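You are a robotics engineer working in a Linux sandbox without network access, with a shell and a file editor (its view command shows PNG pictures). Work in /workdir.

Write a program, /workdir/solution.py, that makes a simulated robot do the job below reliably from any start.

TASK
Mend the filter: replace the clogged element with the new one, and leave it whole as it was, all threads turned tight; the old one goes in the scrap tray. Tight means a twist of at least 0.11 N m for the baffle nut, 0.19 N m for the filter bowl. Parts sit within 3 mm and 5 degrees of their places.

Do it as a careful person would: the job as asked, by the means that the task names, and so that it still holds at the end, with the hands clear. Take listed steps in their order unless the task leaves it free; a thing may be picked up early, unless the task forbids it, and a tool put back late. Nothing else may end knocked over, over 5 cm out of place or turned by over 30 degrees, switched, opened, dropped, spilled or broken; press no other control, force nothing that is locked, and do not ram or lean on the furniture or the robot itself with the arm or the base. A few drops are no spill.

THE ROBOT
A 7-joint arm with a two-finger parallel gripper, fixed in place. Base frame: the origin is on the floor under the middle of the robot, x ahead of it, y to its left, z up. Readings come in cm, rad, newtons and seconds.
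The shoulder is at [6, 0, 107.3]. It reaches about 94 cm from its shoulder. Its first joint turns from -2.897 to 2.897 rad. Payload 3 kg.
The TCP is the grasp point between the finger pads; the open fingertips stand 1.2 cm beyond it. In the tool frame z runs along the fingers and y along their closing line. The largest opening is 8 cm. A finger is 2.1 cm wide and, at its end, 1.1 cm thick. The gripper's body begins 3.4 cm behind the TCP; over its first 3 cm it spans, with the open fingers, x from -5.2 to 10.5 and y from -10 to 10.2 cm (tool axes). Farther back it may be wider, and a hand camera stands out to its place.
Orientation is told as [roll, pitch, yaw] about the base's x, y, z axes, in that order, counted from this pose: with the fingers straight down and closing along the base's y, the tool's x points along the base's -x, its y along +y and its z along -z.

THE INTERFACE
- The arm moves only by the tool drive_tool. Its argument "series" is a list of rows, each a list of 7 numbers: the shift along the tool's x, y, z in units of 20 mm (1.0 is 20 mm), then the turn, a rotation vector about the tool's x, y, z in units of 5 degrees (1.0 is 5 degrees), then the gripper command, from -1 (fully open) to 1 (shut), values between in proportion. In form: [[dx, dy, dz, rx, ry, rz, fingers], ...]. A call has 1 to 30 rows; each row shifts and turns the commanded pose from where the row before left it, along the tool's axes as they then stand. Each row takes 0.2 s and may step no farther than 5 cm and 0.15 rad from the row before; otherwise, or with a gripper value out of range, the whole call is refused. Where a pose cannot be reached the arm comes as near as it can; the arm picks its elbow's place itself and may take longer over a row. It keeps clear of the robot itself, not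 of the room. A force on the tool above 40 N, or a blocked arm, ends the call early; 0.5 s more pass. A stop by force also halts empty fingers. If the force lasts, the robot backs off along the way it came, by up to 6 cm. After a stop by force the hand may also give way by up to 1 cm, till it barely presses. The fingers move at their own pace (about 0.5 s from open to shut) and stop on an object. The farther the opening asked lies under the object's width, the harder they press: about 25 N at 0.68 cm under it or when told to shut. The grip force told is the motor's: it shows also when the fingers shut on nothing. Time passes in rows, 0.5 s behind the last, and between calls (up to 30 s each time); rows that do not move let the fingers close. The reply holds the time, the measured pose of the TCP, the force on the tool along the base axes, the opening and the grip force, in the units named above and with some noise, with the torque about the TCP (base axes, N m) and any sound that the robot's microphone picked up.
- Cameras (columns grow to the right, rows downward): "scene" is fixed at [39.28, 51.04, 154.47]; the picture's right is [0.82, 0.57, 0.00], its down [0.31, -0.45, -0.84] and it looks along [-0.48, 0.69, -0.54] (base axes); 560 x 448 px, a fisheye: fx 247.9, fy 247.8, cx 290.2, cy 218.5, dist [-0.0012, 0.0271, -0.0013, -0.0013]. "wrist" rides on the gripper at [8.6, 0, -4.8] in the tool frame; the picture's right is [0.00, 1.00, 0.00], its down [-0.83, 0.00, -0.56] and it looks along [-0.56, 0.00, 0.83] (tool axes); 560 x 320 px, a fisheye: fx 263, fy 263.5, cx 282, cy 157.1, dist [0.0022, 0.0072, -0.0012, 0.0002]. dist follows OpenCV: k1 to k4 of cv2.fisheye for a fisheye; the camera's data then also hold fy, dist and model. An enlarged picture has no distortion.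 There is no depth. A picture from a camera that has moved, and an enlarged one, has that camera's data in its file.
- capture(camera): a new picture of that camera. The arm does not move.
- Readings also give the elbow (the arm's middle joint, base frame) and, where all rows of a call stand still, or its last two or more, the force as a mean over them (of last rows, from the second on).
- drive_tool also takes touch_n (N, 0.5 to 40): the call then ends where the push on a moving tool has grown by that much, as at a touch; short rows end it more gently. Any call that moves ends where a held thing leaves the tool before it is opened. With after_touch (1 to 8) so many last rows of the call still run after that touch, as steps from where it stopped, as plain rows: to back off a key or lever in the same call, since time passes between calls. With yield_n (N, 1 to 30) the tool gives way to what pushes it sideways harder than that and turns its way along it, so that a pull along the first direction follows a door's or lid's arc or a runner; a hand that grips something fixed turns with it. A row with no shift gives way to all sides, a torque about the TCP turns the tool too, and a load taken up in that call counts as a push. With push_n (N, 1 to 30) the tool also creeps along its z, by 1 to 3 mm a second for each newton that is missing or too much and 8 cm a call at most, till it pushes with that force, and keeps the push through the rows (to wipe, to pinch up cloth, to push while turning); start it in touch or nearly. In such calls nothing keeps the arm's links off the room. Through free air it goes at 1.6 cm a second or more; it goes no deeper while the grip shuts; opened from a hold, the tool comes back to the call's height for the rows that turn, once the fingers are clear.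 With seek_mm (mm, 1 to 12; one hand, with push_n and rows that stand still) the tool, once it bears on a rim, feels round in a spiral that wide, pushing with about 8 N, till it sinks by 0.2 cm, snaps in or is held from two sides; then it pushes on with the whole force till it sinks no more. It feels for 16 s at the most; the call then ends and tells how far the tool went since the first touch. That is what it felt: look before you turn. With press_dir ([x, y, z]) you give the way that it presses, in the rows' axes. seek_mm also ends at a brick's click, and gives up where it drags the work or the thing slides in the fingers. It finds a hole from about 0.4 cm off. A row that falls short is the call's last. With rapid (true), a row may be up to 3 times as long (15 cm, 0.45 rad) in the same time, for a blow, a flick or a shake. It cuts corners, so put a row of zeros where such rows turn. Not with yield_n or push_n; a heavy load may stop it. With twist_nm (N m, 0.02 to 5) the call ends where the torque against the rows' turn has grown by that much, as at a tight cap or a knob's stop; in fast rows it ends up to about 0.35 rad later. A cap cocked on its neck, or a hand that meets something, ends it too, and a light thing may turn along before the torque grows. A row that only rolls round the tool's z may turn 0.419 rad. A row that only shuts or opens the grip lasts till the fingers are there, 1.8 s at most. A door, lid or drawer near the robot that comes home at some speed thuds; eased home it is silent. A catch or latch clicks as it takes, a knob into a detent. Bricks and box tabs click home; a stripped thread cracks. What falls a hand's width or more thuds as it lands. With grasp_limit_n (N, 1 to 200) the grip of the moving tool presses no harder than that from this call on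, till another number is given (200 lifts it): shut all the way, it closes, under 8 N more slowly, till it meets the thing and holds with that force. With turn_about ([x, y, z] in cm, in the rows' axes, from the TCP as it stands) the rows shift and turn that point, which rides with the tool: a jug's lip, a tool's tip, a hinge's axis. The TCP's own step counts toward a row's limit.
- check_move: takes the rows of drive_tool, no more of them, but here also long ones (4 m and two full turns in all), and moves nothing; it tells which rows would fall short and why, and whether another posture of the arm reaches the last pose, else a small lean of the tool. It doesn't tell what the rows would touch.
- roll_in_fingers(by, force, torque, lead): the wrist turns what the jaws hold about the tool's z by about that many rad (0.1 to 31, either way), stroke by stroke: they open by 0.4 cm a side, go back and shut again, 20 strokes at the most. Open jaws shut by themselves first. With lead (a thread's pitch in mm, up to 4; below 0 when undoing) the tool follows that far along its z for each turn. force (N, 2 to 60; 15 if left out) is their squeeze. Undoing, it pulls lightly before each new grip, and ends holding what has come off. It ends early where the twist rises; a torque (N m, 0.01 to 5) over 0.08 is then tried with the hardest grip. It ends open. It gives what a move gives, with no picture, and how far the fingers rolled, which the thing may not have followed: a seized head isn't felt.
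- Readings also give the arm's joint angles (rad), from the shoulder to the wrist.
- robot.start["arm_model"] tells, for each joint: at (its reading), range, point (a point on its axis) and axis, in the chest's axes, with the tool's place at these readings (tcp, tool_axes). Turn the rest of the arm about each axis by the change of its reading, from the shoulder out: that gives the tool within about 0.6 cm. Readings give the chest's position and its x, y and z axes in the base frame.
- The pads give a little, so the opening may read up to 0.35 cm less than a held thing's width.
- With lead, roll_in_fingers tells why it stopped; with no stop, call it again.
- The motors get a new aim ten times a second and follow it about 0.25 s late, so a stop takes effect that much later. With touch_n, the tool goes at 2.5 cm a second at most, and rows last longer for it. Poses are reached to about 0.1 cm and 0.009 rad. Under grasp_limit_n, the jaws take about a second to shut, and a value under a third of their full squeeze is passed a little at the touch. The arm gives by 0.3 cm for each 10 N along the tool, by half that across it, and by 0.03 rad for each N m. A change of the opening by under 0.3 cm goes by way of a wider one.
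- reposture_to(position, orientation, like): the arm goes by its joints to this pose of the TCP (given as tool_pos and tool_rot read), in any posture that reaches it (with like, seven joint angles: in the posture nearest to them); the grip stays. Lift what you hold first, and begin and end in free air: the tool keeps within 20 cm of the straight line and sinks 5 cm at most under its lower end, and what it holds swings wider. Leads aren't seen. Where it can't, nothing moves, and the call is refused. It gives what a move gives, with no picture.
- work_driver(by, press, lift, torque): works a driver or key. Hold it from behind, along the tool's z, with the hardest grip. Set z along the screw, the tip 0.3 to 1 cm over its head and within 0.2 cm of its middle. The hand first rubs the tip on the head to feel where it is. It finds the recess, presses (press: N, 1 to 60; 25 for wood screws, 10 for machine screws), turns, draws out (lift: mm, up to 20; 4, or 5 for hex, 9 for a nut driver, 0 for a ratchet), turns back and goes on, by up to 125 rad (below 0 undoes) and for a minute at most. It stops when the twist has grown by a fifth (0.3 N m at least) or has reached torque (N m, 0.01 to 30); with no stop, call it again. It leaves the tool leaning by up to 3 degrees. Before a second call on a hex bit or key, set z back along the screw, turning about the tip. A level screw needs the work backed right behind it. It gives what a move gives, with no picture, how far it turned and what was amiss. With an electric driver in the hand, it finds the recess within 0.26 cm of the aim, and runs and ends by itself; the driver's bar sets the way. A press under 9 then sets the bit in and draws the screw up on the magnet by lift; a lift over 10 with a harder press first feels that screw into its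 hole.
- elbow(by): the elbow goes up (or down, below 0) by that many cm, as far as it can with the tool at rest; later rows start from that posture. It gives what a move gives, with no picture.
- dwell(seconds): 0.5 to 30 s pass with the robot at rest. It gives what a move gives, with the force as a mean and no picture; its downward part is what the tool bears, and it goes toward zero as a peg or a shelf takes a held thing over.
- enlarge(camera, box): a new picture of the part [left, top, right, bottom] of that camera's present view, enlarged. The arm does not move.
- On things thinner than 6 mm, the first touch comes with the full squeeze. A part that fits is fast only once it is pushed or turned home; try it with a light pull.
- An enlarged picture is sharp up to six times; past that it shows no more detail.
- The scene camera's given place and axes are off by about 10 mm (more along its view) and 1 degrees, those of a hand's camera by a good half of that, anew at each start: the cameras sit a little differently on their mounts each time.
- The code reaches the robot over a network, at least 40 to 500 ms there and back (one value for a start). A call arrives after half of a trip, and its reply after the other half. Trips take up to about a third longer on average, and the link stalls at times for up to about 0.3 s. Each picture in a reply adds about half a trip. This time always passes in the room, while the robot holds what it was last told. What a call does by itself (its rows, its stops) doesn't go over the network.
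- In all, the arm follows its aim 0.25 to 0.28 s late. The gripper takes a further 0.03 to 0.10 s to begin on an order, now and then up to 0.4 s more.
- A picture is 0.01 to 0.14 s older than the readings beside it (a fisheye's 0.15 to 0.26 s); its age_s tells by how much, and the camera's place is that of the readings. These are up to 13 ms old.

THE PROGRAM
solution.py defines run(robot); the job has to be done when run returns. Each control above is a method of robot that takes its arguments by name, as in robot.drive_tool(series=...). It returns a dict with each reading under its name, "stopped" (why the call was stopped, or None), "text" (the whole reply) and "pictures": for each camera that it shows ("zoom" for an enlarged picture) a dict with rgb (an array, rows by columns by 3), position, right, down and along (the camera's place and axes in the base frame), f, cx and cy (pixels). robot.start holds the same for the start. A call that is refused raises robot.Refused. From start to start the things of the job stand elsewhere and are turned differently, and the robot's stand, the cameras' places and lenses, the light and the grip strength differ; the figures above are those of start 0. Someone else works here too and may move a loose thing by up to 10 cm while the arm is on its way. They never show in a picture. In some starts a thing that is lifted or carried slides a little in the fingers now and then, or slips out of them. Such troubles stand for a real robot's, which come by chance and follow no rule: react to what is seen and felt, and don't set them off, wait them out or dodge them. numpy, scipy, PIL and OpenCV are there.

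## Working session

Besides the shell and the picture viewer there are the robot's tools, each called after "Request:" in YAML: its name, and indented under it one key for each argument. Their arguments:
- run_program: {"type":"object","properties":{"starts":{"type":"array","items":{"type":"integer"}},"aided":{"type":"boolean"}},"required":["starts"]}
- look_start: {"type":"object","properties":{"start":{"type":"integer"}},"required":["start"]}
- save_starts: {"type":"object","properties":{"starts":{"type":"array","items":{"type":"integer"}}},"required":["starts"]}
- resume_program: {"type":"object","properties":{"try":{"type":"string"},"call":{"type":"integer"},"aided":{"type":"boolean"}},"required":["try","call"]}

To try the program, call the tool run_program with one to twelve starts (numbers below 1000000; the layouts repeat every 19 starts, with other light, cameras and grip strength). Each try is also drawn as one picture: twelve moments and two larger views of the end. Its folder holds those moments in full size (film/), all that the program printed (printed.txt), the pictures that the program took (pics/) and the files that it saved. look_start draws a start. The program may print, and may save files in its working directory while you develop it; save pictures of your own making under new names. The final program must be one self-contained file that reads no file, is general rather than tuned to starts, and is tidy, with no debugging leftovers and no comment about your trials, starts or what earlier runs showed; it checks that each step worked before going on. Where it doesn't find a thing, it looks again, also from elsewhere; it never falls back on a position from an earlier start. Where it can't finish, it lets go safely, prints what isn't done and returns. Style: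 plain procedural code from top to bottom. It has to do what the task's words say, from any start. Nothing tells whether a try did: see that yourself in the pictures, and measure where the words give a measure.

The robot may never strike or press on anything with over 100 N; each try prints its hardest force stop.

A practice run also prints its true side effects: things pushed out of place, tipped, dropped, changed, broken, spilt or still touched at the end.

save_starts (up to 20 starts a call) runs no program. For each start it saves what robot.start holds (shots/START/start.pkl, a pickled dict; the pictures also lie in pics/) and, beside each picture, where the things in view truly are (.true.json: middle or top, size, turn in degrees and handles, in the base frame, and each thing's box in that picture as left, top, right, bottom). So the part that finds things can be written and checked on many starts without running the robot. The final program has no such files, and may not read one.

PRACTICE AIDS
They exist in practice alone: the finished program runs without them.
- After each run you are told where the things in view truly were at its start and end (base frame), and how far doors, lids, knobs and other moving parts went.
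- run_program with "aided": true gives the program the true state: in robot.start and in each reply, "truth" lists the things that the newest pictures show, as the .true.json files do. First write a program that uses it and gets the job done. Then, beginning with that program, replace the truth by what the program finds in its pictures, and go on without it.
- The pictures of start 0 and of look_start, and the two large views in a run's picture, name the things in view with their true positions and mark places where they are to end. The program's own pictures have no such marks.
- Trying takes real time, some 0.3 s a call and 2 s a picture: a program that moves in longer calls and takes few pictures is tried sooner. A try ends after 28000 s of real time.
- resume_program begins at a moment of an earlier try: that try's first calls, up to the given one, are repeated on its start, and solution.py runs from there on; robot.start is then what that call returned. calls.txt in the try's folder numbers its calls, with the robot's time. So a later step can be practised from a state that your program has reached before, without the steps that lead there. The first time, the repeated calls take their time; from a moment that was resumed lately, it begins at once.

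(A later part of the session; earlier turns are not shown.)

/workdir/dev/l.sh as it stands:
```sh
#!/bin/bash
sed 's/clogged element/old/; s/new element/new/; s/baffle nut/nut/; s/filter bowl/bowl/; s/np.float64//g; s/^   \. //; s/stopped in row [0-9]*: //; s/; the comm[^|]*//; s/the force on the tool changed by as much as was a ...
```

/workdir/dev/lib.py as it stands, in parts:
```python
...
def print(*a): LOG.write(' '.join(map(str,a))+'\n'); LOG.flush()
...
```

Request:
run_program:
  starts: [7,16,8,10,14,15,17,18,19,20,21,22]
  aided: true

```text
start 7: the program ran to its end; ended at 675 s after 467 calls; force stops 0; side effects: none; picture: runs/016_start7/film.png
truly, at the start (base frame, cm): new element middle [26.3, 81.5, 76.0], turned -25.0 degrees; baffle nut middle [34.6, 55.9, 84.5], turned -45.0 degrees; filter bowl middle [34.6, 55.9, 84.2], turned -45.0 degrees; clogged element middle [34.6, 55.9, 81.6], turned -45.0 degrees; scrap tray top [54.4, 37.5, 74.5], turned -45.0 degrees
truly, at the end (base frame, cm): new element middle [34.6, 55.9, 81.6], turned -21.0 degrees; baffle nut middle [34.6, 55.9, 84.5], turned 64.0 degrees; filter bowl middle [34.6, 55.9, 84.2], turned 169.0 degrees; clogged element middle [54.3, 37.6, 76.5], turned -44.0 degrees; scrap tray top [54.4, 37.5, 74.5], turned -45.0 degrees; scrap tray middle [54.4, 37.5, 75.5], turned -45.0 degrees
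The filter is mended.

start 16: the program ran to its end; ended at 626 s after 428 calls; force stops 0; side effects: none; picture: runs/016_start16/film.png
truly, at the start (base frame, cm): new element middle [35.8, 81.9, 76.0], turned -84.0 degrees; baffle nut middle [41.7, 62.9, 84.5], turned -45.0 degrees; filter bowl middle [41.7, 62.9, 84.2], turned -45.0 degrees; clogged element middle [41.7, 62.9, 81.6], turned -45.0 degrees; scrap tray top [61.5, 44.5, 74.5], turned -45.0 degrees
truly, at the end (base frame, cm): new element middle [41.7, 63.0, 81.6], turned -79.0 degrees; baffle nut middle [41.7, 62.9, 84.5], turned 63.0 degrees; filter bowl middle [41.7, 62.9, 84.2], turned 162.0 degrees; clogged element middle [61.4, 44.5, 76.5], turned -45.0 degrees; scrap tray top [61.5, 44.5, 74.5], turned -45.0 degrees; scrap tray middle [61.5, 44.5, 75.5], turned -45.0 degrees; leaflet middle [74.9, 83.5, 87.3], turned -41.0 degrees
The filter is mended.

start 8: the program ran to its end; ended at 705 s after 454 calls; force stops 0; side effects: none; picture: runs/016_start8/film.png
truly, at the start (base frame, cm): new element middle [27.9, 70.6, 76.0], turned 136.0 degrees; baffle nut middle [38.2, 59.4, 84.5], turned -45.0 degrees; filter bowl middle [38.2, 59.4, 84.2], turned -45.0 degrees; clogged element middle [38.2, 59.4, 81.6], turned -45.0 degrees; scrap tray top [58.0, 41.0, 74.5], turned -45.0 degrees
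truly, at the end (base frame, cm): new element middle [38.2, 59.4, 81.6], turned 135.0 degrees; baffle nut middle [38.2, 59.4, 84.5], turned 51.0 degrees; filter bowl middle [38.2, 59.4, 84.2], turned 162.0 degrees; clogged element middle [58.0, 41.0, 76.5], turned -45.0 degrees; scrap tray top [58.0, 41.0, 74.5], turned -45.0 degrees; scrap tray middle [58.0, 41.0, 75.5], turned -45.0 degrees; leaflet middle [60.6, 77.6, 87.3], turned -57.0 degrees
The filter is mended.

start 10: the program ran to its end; ended at 774 s after 486 calls; force stops 0; side effects: none; picture: runs/016_start10/film.png
truly, at the start (base frame, cm): new element middle [19.7, 61.8, 76.0], turned 95.0 degrees; baffle nut middle [41.7, 62.9, 84.5], turned -45.0 degrees; filter bowl middle [41.7, 62.9, 84.2], turned -45.0 degrees; clogged element middle [41.7, 62.9, 81.6], turned -45.0 degrees; scrap tray top [61.5, 44.5, 74.5], turned -45.0 degrees
truly, at the end (base frame, cm): new element middle [41.7, 63.0, 81.6], turned 105.0 degrees; baffle nut middle [41.7, 62.9, 84.5], turned 93.0 degrees; filter bowl middle [41.7, 62.9, 84.2], turned 13.0 degrees; clogged element middle [61.5, 44.7, 76.5], turned -45.0 degrees; scrap tray top [61.5, 44.5, 74.5], turned -45.0 degrees; scrap tray middle [61.5, 44.5, 75.5], turned -45.0 degrees; leaflet middle [68.4, 74.2, 87.3], turned -37.0 degrees
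filter bowl: the filter bowl slipped out of the fingers
baffle nut: the baffle nut slipped out of the fingers
The filter is mended.

start 14: the program ran to its end; ended at 745 s after 423 calls; force stops 0; side effects: none; picture: runs/016_start14/film.png
truly, at the start (base frame, cm): new element middle [30.1, 68.9, 76.0], turned -9.0 degrees; baffle nut middle [45.3, 52.3, 84.5], turned -45.0 degrees; filter bowl middle [45.3, 52.3, 84.2], turned -45.0 degrees; clogged element middle [45.3, 52.3, 81.6], turned -45.0 degrees; scrap tray top [65.1, 33.9, 74.5], turned -45.0 degrees
truly, at the end (base frame, cm): new element middle [45.3, 52.3, 81.6], turned -20.0 degrees; baffle nut middle [45.3, 52.3, 84.5], turned 64.0 degrees; filter bowl middle [45.3, 52.3, 84.2], turned 166.0 degrees; clogged element middle [65.0, 34.0, 76.5], turned -45.0 degrees; scrap tray top [65.1, 33.9, 74.5], turned -45.0 degrees; scrap tray middle [65.1, 33.9, 75.5], turned -45.0 degrees; leaflet middle [70.7, 60.8, 87.3], turned -36.0 degrees
The filter is mended.

start 15: the program ran to its end; ended at 664 s after 436 calls; force stops 0; side effects: none; picture: runs/016_start15/film.png
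truly, at the start (base frame, cm): new element middle [23.1, 72.7, 76.0], turned -103.0 degrees; baffle nut middle [34.6, 55.9, 84.5], turned -45.0 degrees; filter bowl middle [34.6, 55.9, 84.2], turned -45.0 degrees; clogged element middle [34.6, 55.9, 81.6], turned -45.0 degrees; scrap tray top [54.4, 37.5, 74.5], turned -45.0 degrees; scrap tray middle [54.4, 37.5, 75.5], turned -45.0 degrees
truly, at the end (base frame, cm): new element middle [34.6, 55.8, 81.6], turned -110.0 degrees; baffle nut middle [34.6, 55.9, 84.5], turned 61.0 degrees; filter bowl middle [34.6, 55.9, 84.2], turned 165.0 degrees; clogged element middle [54.4, 37.5, 76.5], turned -45.0 degrees; scrap tray top [54.4, 37.5, 74.5], turned -45.0 degrees; scrap tray middle [54.4, 37.5, 75.5], turned -45.0 degrees; leaflet middle [54.6, 75.0, 87.3], turned -59.0 degrees
The filter is mended.

start 17: the program ran to its end; ended at 718 s after 459 calls; force stops 0; side effects: none; picture: runs/016_start17/film.png
truly, at the start (base frame, cm): new element middle [43.3, 71.3, 76.0], turned 143.0 degrees; baffle nut middle [48.8, 55.9, 84.5], turned -45.0 degrees; filter bowl middle [48.8, 55.9, 84.2], turned -45.0 degrees; clogged element middle [48.8, 55.9, 81.6], turned -45.0 degrees; scrap tray top [68.6, 37.5, 74.5], turned -45.0 degrees
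truly, at the end (base frame, cm): new element middle [48.8, 55.8, 81.6], turned 143.0 degrees; baffle nut middle [48.8, 55.9, 84.5], turned -162.0 degrees; filter bowl middle [48.8, 55.9, 84.2], turned 164.0 degrees; clogged element middle [68.7, 37.6, 76.5], turned -45.0 degrees; scrap tray top [68.6, 37.5, 74.5], turned -45.0 degrees; scrap tray middle [68.6, 37.5, 75.5], turned -45.0 degrees; leaflet middle [76.0, 72.9, 87.3], turned -29.0 degrees
The filter is mended.

start 18: the program ran to its end; ended at 751 s after 468 calls; force stops 0; side effects: none; picture: runs/016_start18/film.png
truly, at the start (base frame, cm): new element middle [20.0, 55.7, 76.0], turned 38.0 degrees; baffle nut middle [41.7, 48.8, 84.5], turned -45.0 degrees; filter bowl middle [41.7, 48.8, 84.2], turned -45.0 degrees; clogged element middle [41.7, 48.8, 81.6], turned -45.0 degrees; scrap tray top [61.5, 30.4, 74.5], turned -45.0 degrees
truly, at the end (base frame, cm): new element middle [41.7, 48.8, 81.6], turned 39.0 degrees; baffle nut middle [41.7, 48.8, 84.5], turned -159.0 degrees; filter bowl middle [41.7, 48.8, 84.2], turned 167.0 degrees; clogged element middle [61.4, 30.5, 76.5], turned -45.0 degrees; scrap tray top [61.5, 30.4, 74.5], turned -45.0 degrees; scrap tray middle [61.5, 30.4, 75.5], turned -45.0 degrees
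The filter is mended.

start 19: the program ran to its end; ended at 648 s after 436 calls; force stops 0; side effects: none; picture: runs/016_start19/film.png
truly, at the start (base frame, cm): new element middle [27.7, 70.8, 76.0], turned 81.0 degrees; baffle nut middle [38.2, 59.4, 84.5], turned -45.0 degrees; filter bowl middle [38.2, 59.4, 84.2], turned -45.0 degrees; clogged element middle [38.2, 59.4, 81.6], turned -45.0 degrees; scrap tray top [58.0, 41.0, 74.5], turned -45.0 degrees; scrap tray middle [58.0, 41.0, 75.5], turned -45.0 degrees
truly, at the end (base frame, cm): new element middle [38.2, 59.4, 81.6], turned 85.0 degrees; baffle nut middle [38.2, 59.4, 84.5], turned 37.0 degrees; filter bowl middle [38.2, 59.4, 84.2], turned 163.0 degrees; clogged element middle [58.3, 40.9, 76.5], turned -44.0 degrees; scrap tray top [58.0, 41.0, 74.5], turned -45.0 degrees; scrap tray middle [58.0, 41.0, 75.5], turned -45.0 degrees; leaflet middle [61.7, 66.1, 87.3], turned -51.0 degrees
The filter is mended.

start 20: the program ran to its end; ended at 682 s after 438 calls; force stops 0; side effects: none; picture: runs/016_start20/film.png
truly, at the start (base frame, cm): new element middle [82.6, 12.9, 76.0], turned -36.0 degrees; baffle nut middle [69.0, 10.0, 84.5], turned -90.0 degrees; filter bowl middle [69.0, 10.0, 84.2], turned -90.0 degrees; clogged element middle [69.0, 10.0, 81.6], turned -90.0 degrees; scrap tray top [70.0, -17.0, 74.5], turned -90.0 degrees
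truly, at the end (base frame, cm): new element middle [69.0, 10.0, 81.6], turned -36.0 degrees; baffle nut middle [69.0, 10.0, 84.5], turned -172.0 degrees; filter bowl middle [69.0, 10.0, 84.2], turned 94.0 degrees; clogged element middle [70.1, -16.9, 76.5], turned -91.0 degrees; scrap tray top [70.0, -17.0, 74.5], turned -90.0 degrees; scrap tray middle [70.0, -17.0, 75.5], turned -90.0 degrees
The filter is mended.

start 21: the program ran to its end; ended at 794 s after 468 calls; force stops 0; side effects: none; picture: runs/016_start21/film.png
truly, at the start (base frame, cm): new element middle [43.3, 54.8, 76.0], turned 174.0 degrees; baffle nut middle [55.9, 55.9, 84.5], turned -45.0 degrees; filter bowl middle [55.9, 55.9, 84.2], turned -45.0 degrees; clogged element middle [55.9, 55.9, 81.6], turned -45.0 degrees; scrap tray top [75.7, 37.5, 74.5], turned -45.0 degrees
truly, at the end (base frame, cm): new element middle [55.9, 55.9, 81.6], turned 174.0 degrees; baffle nut middle [55.9, 55.9, 84.5], turned -170.0 degrees; filter bowl middle [55.9, 55.9, 84.2], turned 163.0 degrees; clogged element middle [75.7, 37.5, 76.5], turned -45.0 degrees; scrap tray top [75.7, 37.5, 74.5], turned -45.0 degrees; scrap tray middle [75.7, 37.5, 75.5], turned -45.0 degrees; leaflet middle [70.0, 75.2, 87.3], turned -33.0 degrees
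baffle nut: the baffle nut slipped out of the fingers
The filter is mended.

start 22: the program ran to its end; ended at 696 s after 470 calls; force stops 0; side effects: none; picture: runs/016_start22/film.png
truly, at the start (base frame, cm): new element middle [30.9, 56.3, 76.0], turned -117.0 degrees; baffle nut middle [45.3, 52.3, 84.5], turned -45.0 degrees; filter bowl middle [45.3, 52.3, 84.2], turned -45.0 degrees; clogged element middle [45.3, 52.3, 81.6], turned -45.0 degrees; scrap tray top [65.1, 33.9, 74.5], turned -45.0 degrees
truly, at the end (base frame, cm): new element middle [45.2, 52.3, 81.6], turned -118.0 degrees; baffle nut middle [45.3, 52.3, 84.5], turned -164.0 degrees; filter bowl middle [45.3, 52.3, 84.2], turned 165.0 degrees; clogged element middle [65.0, 34.0, 76.5], turned -45.0 degrees; scrap tray top [65.1, 33.9, 74.5], turned -45.0 degrees; scrap tray middle [65.1, 33.9, 75.5], turned -45.0 degrees
The filter is mended.
```

```bash
cd /workdir && cat > dev/sum.py <<'EOF'
import sys,re,glob,numpy as np
for d in sorted(glob.glob(f'runs/{sys.argv[1]}_start*'),key=lambda d:int(d.split('start')[1])):
    L=open(d+'/log.txt').read().split('\n'); T=[];cur=None;off=[];F=0;sc=[];ev=[];near=[]
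    for l in L:
        if '> ' in l[:6] and ' tighten ' in l: cur=[]; T.append(cur)
        elif l.startswith('  = tighten'): cur=None
        elif cur is not None and 'Mz' in l: cur.append(float(re.search(r'Mz (\S+)',l)[1]))
        if l.startswith('  = off_seat'): off.append(l.split()[-1])
        x=re.search(r' F \[([^\]]*)\]',l)
        if x: F=max(F,np.linalg.norm([float(v) for v in x[1].split()]))
        x=re.search(r' SEE .* (\w+) rad .* OK scores \[\((\S+),',l)
        if x: sc.append(x[1][0]+x[2][1:])
        x=re.search(r' NEAR pic \d+ \w+ (\w+) (\S+)',l)
        if x: near.append(x[1][0]+x[2][1:])
        if l.startswith('!!') and (not ev or l.split()[1]!=ev[-1].split()[0]): ev.append(' '.join(l.split()[1:3]+l.split()[4:]))
    print(d[5:],'Fmax %.0f'%F,'T',*['/'.join('%.2f'%v for v in t[-4:])+'(%d)'%len(t) for t in T],'seat',*off,'| see',*sc,'| near',*near,ev if ev else '')
EOF
python3 dev/sum.py 016
```

```text
016_start7 Fmax 14 T 0.04/0.19/0.07/0.22(4) 0.25/0.29/0.34/0.34(6) seat 0.03 | see e.81 e.86 e.73 e.88 n.81 b.79 b.69 b.79 e.73 | near e.73 n.79 b.01 b.74 
016_start8 Fmax 13 T 0.13/0.13/0.22/0.26(8) 0.32/0.33/0.78/0.68(7) seat 0.13 | see e.83 e.88 e.71 e.89 n.8 b.8 e.7 | near e.75 n.77 b.73 
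016_start10 Fmax 8 T 0.15/0.16/0.20/0.21(4) 0.32/0.25/0.51/0.86(8) seat 0.11 | see e.85 e.88 b.6 b.65 e.75 e.87 n.8 n.76 b.65 b.78 e.74 | near e.70 n.77 n.75 b.65 b.75 ['147.00 put_down the filter bowl slipped out of the fingers', '462.20 lower_onto_filter the baffle nut slipped out of the fingers']
016_start14 Fmax 11 T 0.23/0.29(2) 0.27/0.35/0.30/0.35(4) seat 0.10 | see e.83 e.9 e.75 e.91 n.85 b.8 e.76 | near e.74 n.80 b.70 
016_start15 Fmax 10 T 0.18/0.15/0.43/0.39(9) 0.32/0.31/0.66/0.52(7) seat 0.12 | see e.82 e.87 e.76 e.86 n.77 b.78 e.75 | near e.72 n.77 b.72 
016_start16 Fmax 10 T 0.19/0.15/0.08/0.29(6) 0.28/0.27/0.58/0.69(7) seat 0.09 | see e.71 e.81 e.66 e.8 n.7 b.79 e.65 | near e.70 n.78 b.71 
016_start17 Fmax 9 T 0.14/0.09/0.11/0.21(6) 0.33/0.34/0.22/0.67(7) seat 0.48 0.14 | see e.75 e.82 e.67 e.83 n.73 b.79 e.69 | near e.66 n.75 b.70 
016_start18 Fmax 14 T 0.16/0.22/0.13/0.21(5) 0.33/0.32/0.79/1.03(7) seat 0.07 | see e.71 e.81 e.69 e.82 n.74 n.77 n.73 b.79 e.69 | near e.71 n.00 n.77 b.70 
016_start19 Fmax 12 T 0.16/0.27/0.18/0.34(5) 0.31/0.32/0.44/0.59(7) seat 0.07 | see e.84 e.88 e.63 e.87 n.77 b.79 e.63 | near e.75 n.79 b.73 
016_start20 Fmax 11 T 0.09/0.17/0.20/0.21(5) 0.24/0.33/0.40/0.48(6) seat 0.08 | see e.9 e.84 e.73 e.9 n.84 b.79 e.73 | near e.78 n.76 b.74 
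016_start21 Fmax 10 T 0.03/0.14/0.25/0.20(7) 0.33/0.33/0.70/1.00(7) seat 0.13 | see e.8 e.87 n.8 n.78 e.65 e.89 n.77 b.8 e.64 | near e.78 n.75 b.72 ['354.40 put_down the baffle nut slipped out of the fingers']
016_start22 Fmax 9 T 0.18/0.14/0.24/0.35(7) 0.34/0.28/0.31/0.63(6) seat 0.55 0.10 | see e.88 e.89 e.73 e.9 n.85 n.84 n.83 b.81 e.76 | near e.75 n.00 n.77 b.69 
```

View /workdir/runs/016_start10/film.png

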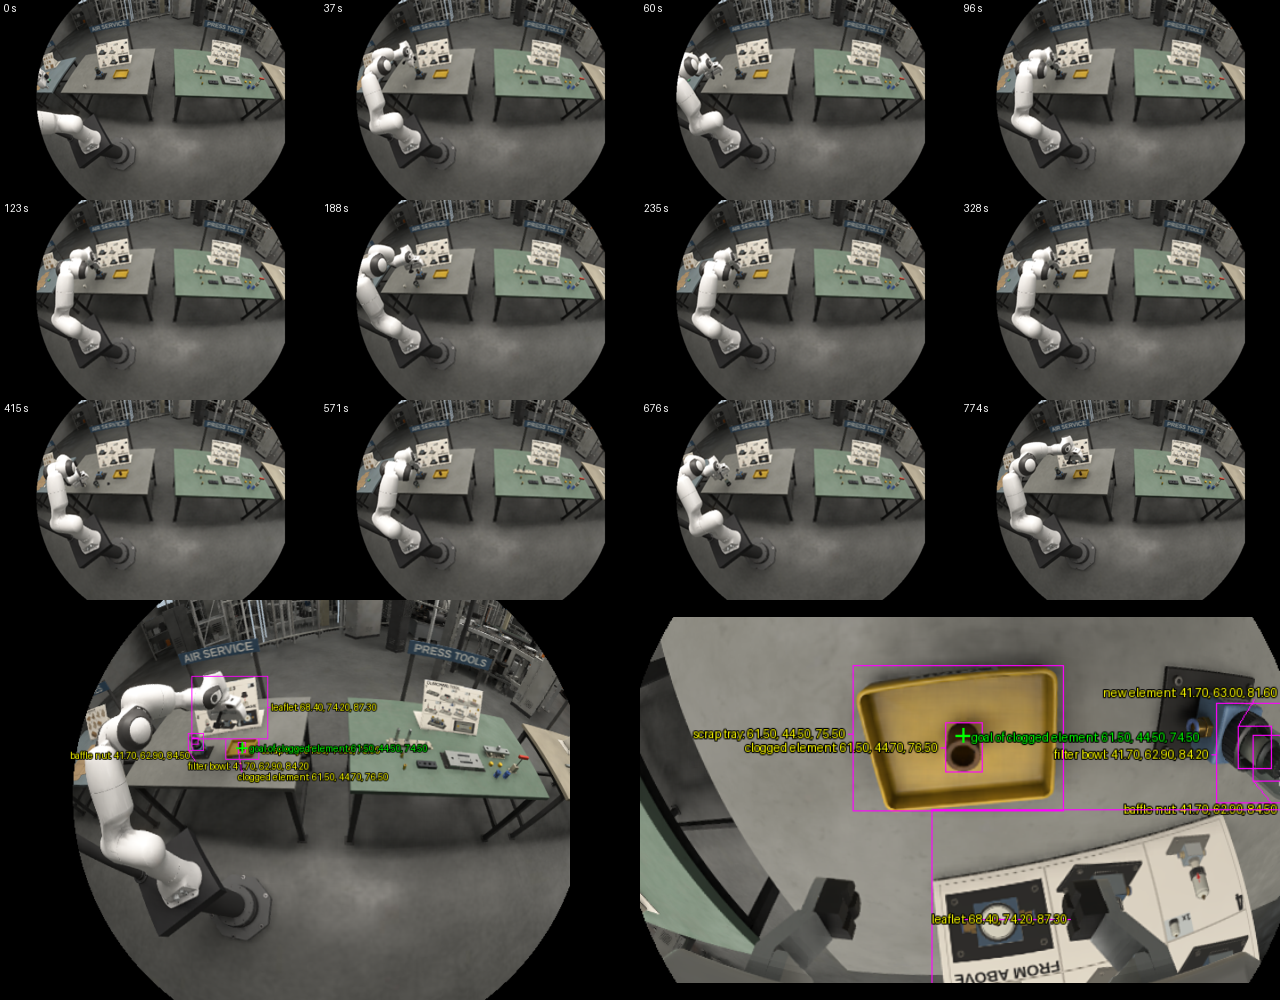

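```bash
cd /workdir && for s in 18 10 7; do echo "== $s"; grep -B7 -A10 '> .* tighten filter' runs/016_start$s/log.txt | bash dev/l.sh | sed 's/ p \[[^]]* \([0-9.]*\)\]/ z \1/; s/ off \[[^]]*\]//; s/<screw_on//' | cut -c1-150; done;  for s in 15 7; do echo "== $s"; grep -B7 -A10 '> .* tighten baffle' runs/016_start$s/log.txt | bash dev/l.sh | sed 's/ p \[[^]]* \([0-9.]*\)\]/ z \1/; s/ off \[[^]]*\]//; s/<screw_on//' | cut -c1-150; done
```

```text
== 18
717.20 follow<move<settle z 85.82 r [-0.01 0. -2.75] F [ 0.1 0.3 -0.6] Mz 0.02 g 6.47 0.10 
718.80 set_fingers<take_hold<regrip z 85.82 r [-0. 0. -2.75] F [0.1 0.2 0. ] Mz 0.02 g 4.85 39.00 
721.90 spin z 85.71 r [-0.01 -0. 0.94] F [ 0.4 -0.1 -0.5] Mz -0.10 g 4.85 39.20 STOP the torque grew by the amount asked| tilt 0 yaw -179.00
723.40 set_fingers<regrip z 85.72 r [-0.01 -0. 0.94] F [ 0.4 -0.4 -1. ] Mz -0.04 g 6.53 0.00 
724.60 spin<regrip z 85.71 r [-0.01 -0. 1.45] F [-0.3 -0.1 0.3] Mz -0.02 g 6.53 0.00 
725.50 follow<move<settle z 85.74 r [0. 0. 1.44] F [-0.4 -0.1 -0.2] Mz -0.01 g 6.53 0.10 
727.10 set_fingers<take_hold<regrip z 85.76 r [0. 0. 1.44] F [-0.8 0.3 -0.3] Mz -0.05 g 4.85 39.20 
>> 727.10 tighten bowl
728.10 spin<tighten z 85.76 r [0. 0. 1.4] F [-2.7 0.4 0.3] Mz 0.28 g 4.85 38.90 | tilt 0 yaw 179.00
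729.80 spin<tighten z 85.76 r [0. 0. 1.35] F [ 0.6 0. -2.2] Mz 0.25 g 4.85 39.20 | tilt 0 yaw 176.00
730.70 spin<tighten z 85.76 r [0. 0. 1.3] F [-0.6 -0.6 -0.9] Mz 0.31 g 4.84 38.90 | tilt 0 yaw 173.00
731.70 spin<tighten z 85.76 r [0. 0. 1.25] F [-0.1 0.9 -1.4] Mz 0.33 g 4.84 38.40 | tilt 0 yaw 171.00
732.60 spin<tighten z 85.75 r [0. 0. 1.2] F [-2.3 0.5 -0.7] Mz 0.32 g 4.84 38.00 | tilt 0 yaw 168.00
733.60 spin<tighten z 85.76 r [0. 0. 1.16] F [-0.9 -2. 0. ] Mz 0.79 g 4.84 38.50 | tilt 0 yaw 167.00
734.60 spin<tighten z 85.76 r [0. 0. 1.13] F [-0.4 1.6 -0.3] Mz 1.03 g 4.84 38.40 | tilt 0 yaw 167.00
 = tighten True
736.90 set_fingers z 85.74 r [0. 0. 1.09] F [ 0.3 -0.8 0.2] Mz -0.01 g 7.61 0.00 
738.00 follow<move z 91.96 r [0. 0. 1.09] F [ 0.1 1.1 -0.6] Mz 0.04 g 7.61 0.10 
== 10
743.50 follow<move<settle z 85.81 r [ 0. 0. -2.63] F [-0.4 0.8 -0.4] Mz -0.01 g 6.45 0.00 
745.00 set_fingers<take_hold<regrip z 85.81 r [ 0. 0. -2.63] F [ 0.4 -0.4 0.9] Mz 0.00 g 4.82 29.50 
747.90 spin z 85.74 r [0. 0. 1.07] F [-2.2 0.6 0.4] Mz -0.10 g 4.82 30.30 STOP the torque grew by the amount asked| tilt 0 yaw 28.00
749.40 set_fingers<regrip z 85.74 r [0. 0. 1.08] F [-1.3 -1. 0.1] Mz 0.03 g 6.53 0.10 
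750.40 spin<regrip z 85.74 r [0. 0. 1.56] F [-1.2 -1. 0.8] Mz -0.04 g 6.53 0.10 
751.30 follow<move<settle z 85.71 r [0. 0. 1.56] F [-0.3 0.4 0.3] Mz 0.00 g 6.53 0.10 
752.70 set_fingers<take_hold<regrip z 85.71 r [0. 0. 1.56] F [-2.1 1. -1. ] Mz 0.08 g 4.87 29.60 
>> 752.70 tighten bowl
753.60 spin<tighten z 85.71 r [0. 0. 1.51] F [-1.4 2. -0.5] Mz 0.20 g 4.87 29.90 | tilt 0 yaw 26.00
754.40 spin<tighten z 85.71 r [0. 0. 1.46] F [-1.6 1.8 -0.7] Mz 0.25 g 4.87 29.80 | tilt 0 yaw 23.00
755.50 spin<tighten z 85.71 r [0. 0. 1.41] F [-2.2 2.4 0.4] Mz 0.27 g 4.87 30.30 | tilt 0 yaw 20.00
756.30 spin<tighten z 85.71 r [0. 0. 1.36] F [-2.9 -1.3 1. ] Mz 0.29 g 4.87 29.70 | tilt 0 yaw 19.00
757.30 spin<tighten z 85.71 r [0. 0. 1.31] F [-2.3 2.1 0.1] Mz 0.32 g 4.84 29.30 | tilt 0 yaw 17.00
758.10 spin<tighten z  r [0. 0. 1.26] F [-1.1 1.4 -0.2] Mz 0.25 g 4.84 28.80 | tilt 0 yaw 14.00
759.00 spin<tighten z  r [0. 0. 1.22] F [0.2 0.4 0.7] Mz 0.51 g 4.84 28.90 | tilt 0 yaw 12.00
759.80 spin<tighten z 85.71 r [0. 0. 1.18] F [ 1.1 1.2 -0.2] Mz 0.86 g 4.84 28.80 | tilt 0 yaw 12.00
 = tighten True
761.30 set_fingers z 85.72 r [0. 0. 1.16] F [-0.6 0.6 -0.6] Mz 0.01 g 7.64 0.20 
== 7
646.80 follow<move<settle z 85.79 r [-0. 0. -2.59] F [ 0.1 1. -0.3] Mz 0.00 g 6.54 0.10 
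648.10 set_fingers<take_hold<regrip z 85.77 r [-0. 0. -2.59] F [-0.5 0.4 0. ] Mz 0.03 g 4.84 34.30 
651.10 spin z 85.68 r [-0. 0. 1.11] F [-0.3 1.2 -0.5] Mz -0.05 g 4.83 32.80 STOP the torque grew by the amount asked| tilt 0 yaw -174.00
652.50 set_fingers<regrip z 85.68 r [-0. 0. 1.12] F [0.6 0.5 0.3] Mz 0.01 g 6.51 0.00 
653.60 spin<regrip z 85.62 r [-0. 0. 1.6] F [ 0.5 -0.1 -0.5] Mz 0.01 g 6.51 0.10 
654.40 follow<move<settle z 85.74 r [-0. 0. 1.6] F [ 0.3 0.4 -0.3] Mz 0.02 g 6.51 0.10 
655.80 set_fingers<take_hold<regrip z 85.74 r [-0. 0. 1.6] F [0.2 0.7 0.1] Mz -0.01 g 4.87 33.90 
>> 655.80 tighten bowl
656.60 spin<tighten z 85.74 r [-0. 0. 1.55] F [ 0.2 -0.4 0.3] Mz 0.20 g 4.87 33.90 | tilt 0 yaw -177.00
657.30 spin<tighten z 85.74 r [-0. 0. 1.51] F [2.8 0.6 0.3] Mz 0.22 g 4.87 34.20 | tilt 0 yaw -180.00
658.90 spin<tighten z 85.74 r [-0. 0. 1.45] F [ 0.7 0.6 -2.3] Mz 0.25 g 4.87 34.00 | tilt 0 yaw 177.00
659.70 spin<tighten z 85.74 r [-0. 0. 1.41] F [ 1.8 3. -5.3] Mz 0.29 g 4.87 33.80 | tilt 0 yaw 175.00
660.50 spin<tighten z 85.73 r [-0. 0. 1.36] F [ 2.4 3. -4.9] Mz 0.34 g 4.87 33.90 | tilt 0 yaw 172.00
661.30 spin<tighten z 85.73 r [-0. 0. 1.31] F [ 0.8 -0.4 -2.9] Mz 0.34 g 4.87 33.60 | tilt 0 yaw 169.00
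 = tighten True
663.40 set_fingers z 85.78 r [-0. 0. 1.29] F [ 0.4 0. -0.6] Mz 0.01 g 7.59 0.10 
664.40 follow<move z 91.72 r [-0. 0. 1.29] F [-0.5 0. -0.1] Mz 0.01 g 7.59 0.10 
> 664.40 scrap old
== 15
537.90 follow<move<settle z 85.27 r [-0. -0. -2.59] F [-0.6 -0.8 -0.1] Mz 0.02 g 3.94 0.00 
539.30 set_fingers<take_hold<regrip z 85.27 r [-0. -0. -2.59] F [-0.2 -0.2 0.6] Mz -0.03 g 2.35 27.80 
541.60 spin z 85.25 r [ 0. -0. 1.96] F [-1.3 0.1 0.3] Mz 0.05 g 2.35 28.10 STOP the torque grew by the amount asked| tilt 0 yaw 83.00
543.50 set_fingers<regrip z 85.25 r [ 0. -0. 1.96] F [ 0. 0.4 -0.5] Mz 0.04 g 3.95 0.10 
544.30 spin<regrip z 85.31 r [ 0. -0.01 1.59] F [ 0.4 -0.3 0.9] Mz 0.01 g 3.95 0.10 
545.10 follow<move<settle z 85.21 r [ 0. -0. 1.6] F [ 0.3 0.8 -0.8] Mz -0.02 g 3.95 0.10 
546.60 set_fingers<take_hold<regrip z 85.24 r [0. 0.01 1.6 ] F [ 0. -1.1 1.4] Mz -0.01 g 2.33 28.00 
>> 546.60 tighten nut
547.40 spin<tighten z 85.24 r [0. 0. 1.55] F [0. 1.2 0.9] Mz 0.07 g 2.33 27.90 | tilt 0 yaw 80.00
548.30 spin<tighten z 85.24 r [0. 0. 1.5] F [0.2 2.2 0.3] Mz 0.12 g 2.33 27.90 | tilt 0 yaw 78.00
549.10 spin<tighten z 85.24 r [0. 0. 1.46] F [ 0.3 -2. 1.4] Mz 0.13 g 2.33 27.40 | tilt 0 yaw 75.00
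550.00 spin<tighten z 85.23 r [0. 0. 1.41] F [ 0.5 -0.3 -0.4] Mz 0.18 g 2.33 28.20 | tilt 0 yaw 72.00
550.80 spin<tighten z 85.23 r [0. 0. 1.36] F [0.4 0.5 1. ] Mz 0.13 g 2.33 28.30 | tilt 0 yaw 69.00
551.60 spin<tighten z 85.23 r [0. 0. 1.31] F [-0.5 -0.1 -0.1] Mz 0.18 g 2.33 28.00 | tilt 0 yaw 67.00
552.50 spin<tighten z 85.23 r [0. 0. 1.26] F [0.2 0.3 0.1] Mz 0.15 g 2.33 27.60 | tilt 0 yaw 64.00
553.40 spin<tighten z 85.23 r [0. 0. 1.21] F [ 0.5 0.2 -0.1] Mz 0.43 g 2.33 28.20 | tilt 0 yaw 61.00
554.30 spin<tighten z 85.23 r [0. 0. 1.16] F [-0.7 -1.2 1.8] Mz 0.39 g 2.32 28.30 | tilt 0 yaw 61.00
 = tighten True
== 7
536.30 follow<move<settle z 85.23 r [-0. -0. -2.59] F [ 0. -0.1 -0.4] Mz 0.01 g 3.99 0.20 
537.70 set_fingers<take_hold<regrip z 85.23 r [-0. -0. -2.59] F [-0.2 0. 0.2] Mz 0.00 g 2.33 33.90 
540.00 spin z 85.19 r [-0. -0.01 1.9 ] F [ 0.8 -1.6 1.7] Mz 0.06 g 2.32 33.60 STOP the torque grew by the amount asked| tilt 0 yaw 75.00
541.40 set_fingers<regrip z 85.18 r [-0. -0.01 1.9 ] F [-0.1 0.1 1.4] Mz -0.02 g 3.94 0.10 
542.20 spin<regrip z 85.21 r [ 0. -0.01 1.59] F [ 0.1 -0.4 1.1] Mz -0.01 g 3.94 0.00 
543.00 follow<move<settle z 85.16 r [0. 0. 1.6] F [ 0.1 -0.3 -0.1] Mz -0.01 g 3.94 0.10 
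544.30 set_fingers<take_hold<regrip z 85.18 r [0. 0. 1.6] F [0.9 0.6 0.6] Mz -0.04 g 2.30 34.00 
>> 544.30 tighten nut
545.10 spin<tighten z 85.18 r [0. 0. 1.55] F [0.2 1.8 0.6] Mz 0.04 g 2.30 34.30 | tilt 0 yaw 72.00
545.90 spin<tighten z 85.18 r [0. 0. 1.5] F [ 2.5 1.8 -0.7] Mz 0.19 g 2.30 34.50 | tilt 0 yaw 70.00
546.70 spin<tighten z 85.18 r [0. 0. 1.46] F [ 1. 0.8 -0.5] Mz 0.07 g 2.30 33.60 | tilt 0 yaw 67.00
547.50 spin<tighten z 85.18 r [0. 0. 1.41] F [ 0.4 -0.1 0.6] Mz 0.22 g 2.30 33.90 | tilt 0 yaw 64.00
 = tighten True
548.90 set_fingers z 85.19 r [0. 0. 1.4] F [0.4 0. 0.5] Mz -0.02 g 5.39 0.00 
549.90 follow<move z  r [0. 0. 1.4] F [ 0.3 -0.5 -0.1] Mz 0.06 g 5.39 0.10 
> 549.90 screw_on bowl
>> 549.90 fetch bowl
>>> 549.90 pick bowl
```

```bash
cd /workdir && for s in 17 22; do echo "== $s"; awk '/fit_element/{c=1} /screw_on baffle/{c=0} c' runs/016_start$s/log.txt | grep -v 'look<\|<travel' | bash dev/l.sh | sed 's/<fit_element//; s/follow<move<*//; s/ Mz [^ ]*//' | cut -c1-190 | tail -n +8 | head -42; done
```

```text
== 17
 = plan_grasp ((array([43.38, 71.19, 77.03]), (1.08), (-0.27), (4.56)), [])
382.60 set_fingers<pick<fetch p [43.4 71.31 85.2 ] r [ 0. -0.27 1.09] F [-0.1 0. 0. ] g 4.61 0.00 
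383.60 pick p [43.34 71.26 83.28] r [ 0. -0.28 1.09] F [ 0.7 -0.5 0.1] g 4.61 0.10 
>>>> 383.60 still_there new
 NEAR pic 17 new 0.66 err [ 0.08 -0.11 -0.07]
 = still_there True
385.70 settle p [43.29 71.16 83.32] r [ 0. -0.27 1.09] F [ 1. -0.4 0. ] g 4.61 0.10 
386.60 settle p [43.29 71.16 83.3 ] r [ 0. -0.27 1.09] F [ 0.1 -0.3 -0.4] g 4.61 0.10 
387.50 settle p [43.43 71.21 83.3 ] r [ 0. -0.27 1.09] F [-1. 0.2 -0.4] g 4.61 0.10 
392.40 pick p [43.47 71.21 76.99] r [-0.01 -0.27 1.08] F [-0.3 0.3 -0.4] g 4.61 0.10 
393.90 set_fingers<take_hold<pick p [43.48 71.21 77. ] r [-0.01 -0.27 1.08] F [-0.4 0.7 0.1] g 2.66 24.90 
395.60 pick p [43.49 71.13 78.52] r [ 0. -0.27 1.08] F [-0.1 -0.2 -0.3] g 2.66 25.30 | off [0.2 0.02 1. ] tilt 0 yaw 142.00
>>> 395.60 plan_release
 = plan_release (array([48.83, 55.92, 82.6 ]), (1.08), (-0.26), (1.49e-08), (6.48))
>> 395.60 lower_onto_filter new 0 1.08 -0.27
401.00 settle p [48.88 55.77 89.5 ] r [-0. -0.27 1.08] F [ 0.1 -0.3 -0.1] g 2.66 24.90 | off [ 0.23 -0. 0.97] tilt 1 yaw 142.00
401.90 settle p [48.81 55.88 89.49] r [-0. -0.27 1.08] F [-0.1 -1. 0.1] g 2.66 25.40 | off [0.25 0.02 0.96] tilt 1 yaw 142.00
406.00 lower_onto_filter p [48.76 55.84 84.56] r [-0. -0.27 1.08] F [-0.2 -0.3 -0.1] g 2.66 25.10 | off [ 0.19 -0.01 0.94] tilt 1 yaw 142.00
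406.90 settle p [48.92 55.9 84.58] r [-0. -0.27 1.08] F [ 0.3 0.6 -0.3] g 2.66 24.70 | off [0.27 0.02 0.94] tilt 1 yaw 142.00
407.80 settle p [48.79 55.93 84.58] r [-0. -0.26 1.09] F [0.7 1.2 0.5] g 2.66 25.00 | off [0.19 0.03 0.96] tilt 0 yaw 142.00
409.50 lower_onto_filter p [48.82 55.88 83.61] r [-0. -0.26 1.09] F [-0.2 0.2 -0.9] g 2.66 24.70 STOP touch| off [0.25 0.03 0.98] tilt 1 yaw 142.00
411.00 set_fingers p [48.86 55.97 83.63] r [ 0.01 -0.26 1.08] F [0.4 0.1 0.2] g 4.76 0.10 
>> 411.00 off_seat new
 = off_seat 0.48
424.40 set_fingers<reach_for_fitted p [48.79 55.84 88.81] r [-0. 0. 2.42] F [ 0.4 1. -0.1] g 4.76 0.10 
425.50 settle p [48.75 55.83 86.75] r [-0. 0. 2.42] F [ 0.1 -0.4 0.1] g 4.76 0.10 
429.00 reach_for_fitted p [48.72 55.88 82.66] r [-0. 0. 2.42] F [0.7 0.6 0.8] g 4.76 0.10 
430.30 set_fingers<regrip p [48.72 55.87 82.67] r [-0. 0. 2.42] F [0.2 0.1 0.9] g 4.40 0.20 
431.20 spin<regrip p [48.72 55.87 82.67] r [-0. 0. 2.42] F [-0.1 -0.4 0. ] g 4.40 0.20 
432.10 settle p [48.82 55.82 82.56] r [-0. 0. 2.42] F [-0.2 -0.6 0. ] g 4.40 0.10 
433.60 set_fingers<take_hold<regrip p [48.83 55.83 82.57] r [-0. 0. 2.42] F [-0.4 0. -0.3] g 2.70 25.30 
434.80  p [48.82 55.87 82.47] r [-0. 0. 2.42] F [-0.1 -1. -0.2] g 2.69 25.10 STOP touch| off [0.03 0.07 0.87] tilt 1 yaw 143.00
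436.30 set_fingers p [48.73 55.89 82.46] r [-0. 0. 2.42] F [-0.1 -0.1 -0.2] g 4.82 0.10 
>> 436.30 off_seat new
 = off_seat 0.14
== 22
 = plan_grasp ((array([30.97, 56.25, 76.8 ]), (1.93), (0.0), (4.59)), [])
362.80 set_fingers<pick<fetch p [30.91 56.35 83.13] r [-0. -0. 1.94] F [-0.5 -0.2 -0.1] g 4.60 0.00 
363.60 pick p [30.99 56.24 81.26] r [-0. -0. 1.94] F [-0.5 0.1 0. ] g 4.60 0.00 
>>>> 363.60 still_there new
 NEAR pic 17 new 0.75 err [0.16 0.01 0. ]
 = still_there True
365.40 settle p [31.07 56.29 81.12] r [ 0. -0. 1.93] F [ 0.2 -0.3 0.3] g 4.60 0.10 
369.00 pick p [31.03 56.33 76.87] r [ 0. -0. 1.93] F [ 0.1 -0.1 -1. ] g 4.60 0.00 
370.40 set_fingers<take_hold<pick p [31.04 56.32 76.87] r [ 0. -0. 1.93] F [-0.3 -0.5 -1.2] g 2.66 40.30 
372.00 pick p [31.11 56.31 78.31] r [ 0. -0. 1.93] F [ 0.3 0.5 -0.6] g 2.66 40.40 | off [-0.09 -0.02 0.91] tilt 0 yaw -117.00
>>> 372.00 plan_release
 = plan_release (array([45.26, 52.35, 82.47]), (1.93), (-0.00), (1.49e-08), (6.51))
>> 372.00 lower_onto_filter new 0 1.93 -0.00
376.90 settle p [45.34 52.43 89.35] r [ 0. -0. 1.93] F [ 1.2 -0.4 0.3] g 2.66 39.40 | off [-0.08 0.01 0.85] tilt 0 yaw -117.00
377.80 settle p [45.39 52.33 89.35] r [ 0. -0. 1.93] F [0.2 0. 0.2] g 2.66 40.00 | off [-0.06 -0.03 0.85] tilt 0 yaw -117.00
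378.60 settle p [45.3 52.31 89.38] r [ 0. -0. 1.93] F [ 0.4 -0.6 0.7] g 2.66 40.10 | off [0.01 0. 0.88] tilt 0 yaw -117.00
382.60 lower_onto_filter p [45.26 52.38 84.4 ] r [ 0. -0. 1.93] F [ 0.8 -0.5 0.2] g 2.66 39.90 | off [-0.04 0.05 0.9 ] tilt 0 yaw -117.00
383.40 settle p [45.27 52.37 84.4 ] r [ 0. -0. 1.93] F [ 0.2 0.4 -0.3] g 2.66 40.10 | off [-0.02 -0.04 0.9 ] tilt 0 yaw -117.00
385.00 lower_onto_filter p [45.26 52.38 83.57] r [ 0. -0. 1.93] F [ 0.8 -0.2 0.5] g 2.66 39.70 STOP touch| off [-0.04 0.05 0.87] tilt 0 yaw -117.00
386.40 set_fingers p [45.27 52.37 83.57] r [ 0. -0. 1.94] F [ 0.4 0.1 -0.5] g 4.82 0.10 
>> 386.40 off_seat new
 = off_seat 0.55
399.40 set_fingers<reach_for_fitted p [45.19 52.32 88.9 ] r [0. 0. 2.42] F [ 0.4 -0.1 0.1] g 4.82 0.00 
400.20 settle p [45.23 52.39 86.88] r [-0.01 -0.01 2.43] F [-1. 0.4 1. ] g 4.82 0.00 
403.60 reach_for_fitted p [45.21 52.34 82.63] r [-0.01 -0.01 2.43] F [0.1 0.4 1.1] g 4.82 0.10 
405.10 set_fingers<regrip p [45.21 52.34 82.63] r [0. 0. 2.43] F [ 0.4 -0.4 -0.4] g 4.30 0.10 
405.90 spin<regrip p [45.22 52.26 82.63] r [0. 0. 2.42] F [-0.4 0.2 0.6] g 4.30 0.00 
406.70 settle p [45.24 52.27 82.72] r [0. 0. 2.42] F [0.2 0. 1.6] g 4.30 0.00 
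408.10 set_fingers<take_hold<regrip p [45.24 52.28 82.73] r [0. 0. 2.42] F [0.5 0.9 0.8] g 2.65 39.90 
409.30  p [45.22 52.29 82.59] r [0. 0. 2.42] F [ 0.3 0.1 -0.2] g 2.65 39.80 STOP touch| off [ 0.19 -0.05 0.79] tilt 8 yaw -116.00
410.50 set_fingers p [45.22 52.29 82.58] r [0. 0. 2.42] F [-0.1 -1.1 0.1] g 4.75 0.10 
>> 410.50 off_seat new
 = off_seat 0.10
```

```bash
cd /workdir && for d in runs/016_start*; do awk '/fit_element/{c=1} /screw_on baffle/{c=0} c' $d/log.txt | grep 'STOP\|= off_seat' | bash dev/l.sh | sed 's/<fit_element//; s/follow<move<*//; s/ F \[[^]]*\] Mz [^ ]*//' | cut -c1-150 | tr '\n' ' '; echo $d | cut -c10-; done
```

```text
425.30 lower_onto_filter p [41.69 62.8 83.49] r [ 0. -0. 1.62] g 2.66 28.40 STOP touch| off [-0.2 -0.02 0.79] tilt 0 yaw 106.00  = off_seat 0.11 start10
446.70 lower_onto_filter p [45.28 52.35 83.59] r [ 0. -0. 1.5] g 2.68 28.50 STOP touch| off [-0.05 -0.02 0.89] tilt 0 yaw -9.00  = off_seat 0.10 start14
393.90 lower_onto_filter p [34.63 55.9 83.55] r [-0. 0.01 1.6 ] g 2.66 27.60 STOP touch| off [-0.11 0.03 0.85] tilt 0 yaw -103.00  = off_seat 0.12 start15
373.60 lower_onto_filter p [41.76 63. 84.03] r [ 0. -0.54 1.22] g 2.71 38.90 STOP touch| off [ 0.49 -0. 1.03] tilt 0 yaw -84.00  = off_seat 0.09 start16
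409.50 lower_onto_filter p [48.82 55.88 83.61] r [-0. -0.26 1.09] g 2.66 24.70 STOP touch| off [0.25 0.03 0.98] tilt 1 yaw 142.00  = off_seat 0.48 434.80  p [48.82 55.87 82.47] r [-0. 0. 2.42] g 2.69 25.10 STOP touch| off [0.03 0.07 0.87] tilt 1 yaw 143.00  = off_seat 0.14 start17
433.00 lower_onto_filter p [41.74 48.75 83.37] r [-0.01 -0. 1.58] g 2.70 39.30 STOP touch| off [-0.15 0.04 0.77] tilt 0 yaw 38.00  = off_seat 0.07 start18
385.30 lower_onto_filter p [38.18 59.35 83.55] r [0. 0. 1.54] g 2.66 36.10 STOP touch| off [-0.15 -0.02 0.85] tilt 0 yaw 81.00  = off_seat 0.07 start19
404.00 lower_onto_filter p [69.11 9.98 82.75] r [0. 0.27 2.78] g 2.66 33.30 STOP touch| off [-0.41 0.02 1.08] tilt 0 yaw -36.00  = off_seat 0.08 start20
475.40 lower_onto_filter p [55.71 55.82 82.31] r [-0. -0.02 0.45] g 2.74 32.00 STOP touch| off [-0.19 -0.01 0.71] tilt 0 yaw 174.00  = off_seat 0.13 start21
385.00 lower_onto_filter p [45.26 52.38 83.57] r [ 0. -0. 1.93] g 2.66 39.70 STOP touch| off [-0.04 0.05 0.87] tilt 0 yaw -117.00  = off_seat 0.55 409.30  p [45.22 52.29 82.59] r [0. 0. 2.42] g 2.65 39.80 STOP touch| off [ 0.19 -0.05 0.79] tilt 8 yaw -116.00  = off_seat 0.10 start22
394.90 lower_onto_filter p [34.63 55.75 83.63] r [-0. -0.54 1.59] g 2.69 33.60 STOP touch| off [0.4 0.03 0.96] tilt 0 yaw -25.00  = off_seat 0.03 start7
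414.60 lower_onto_filter p [38.27 59.7 83.71] r [ 0. -0. 1.53] g 2.65 41.60 STOP touch| off [ 0.1 -0.03 0.81] tilt 0 yaw 136.00  = off_seat 0.13 start8
```

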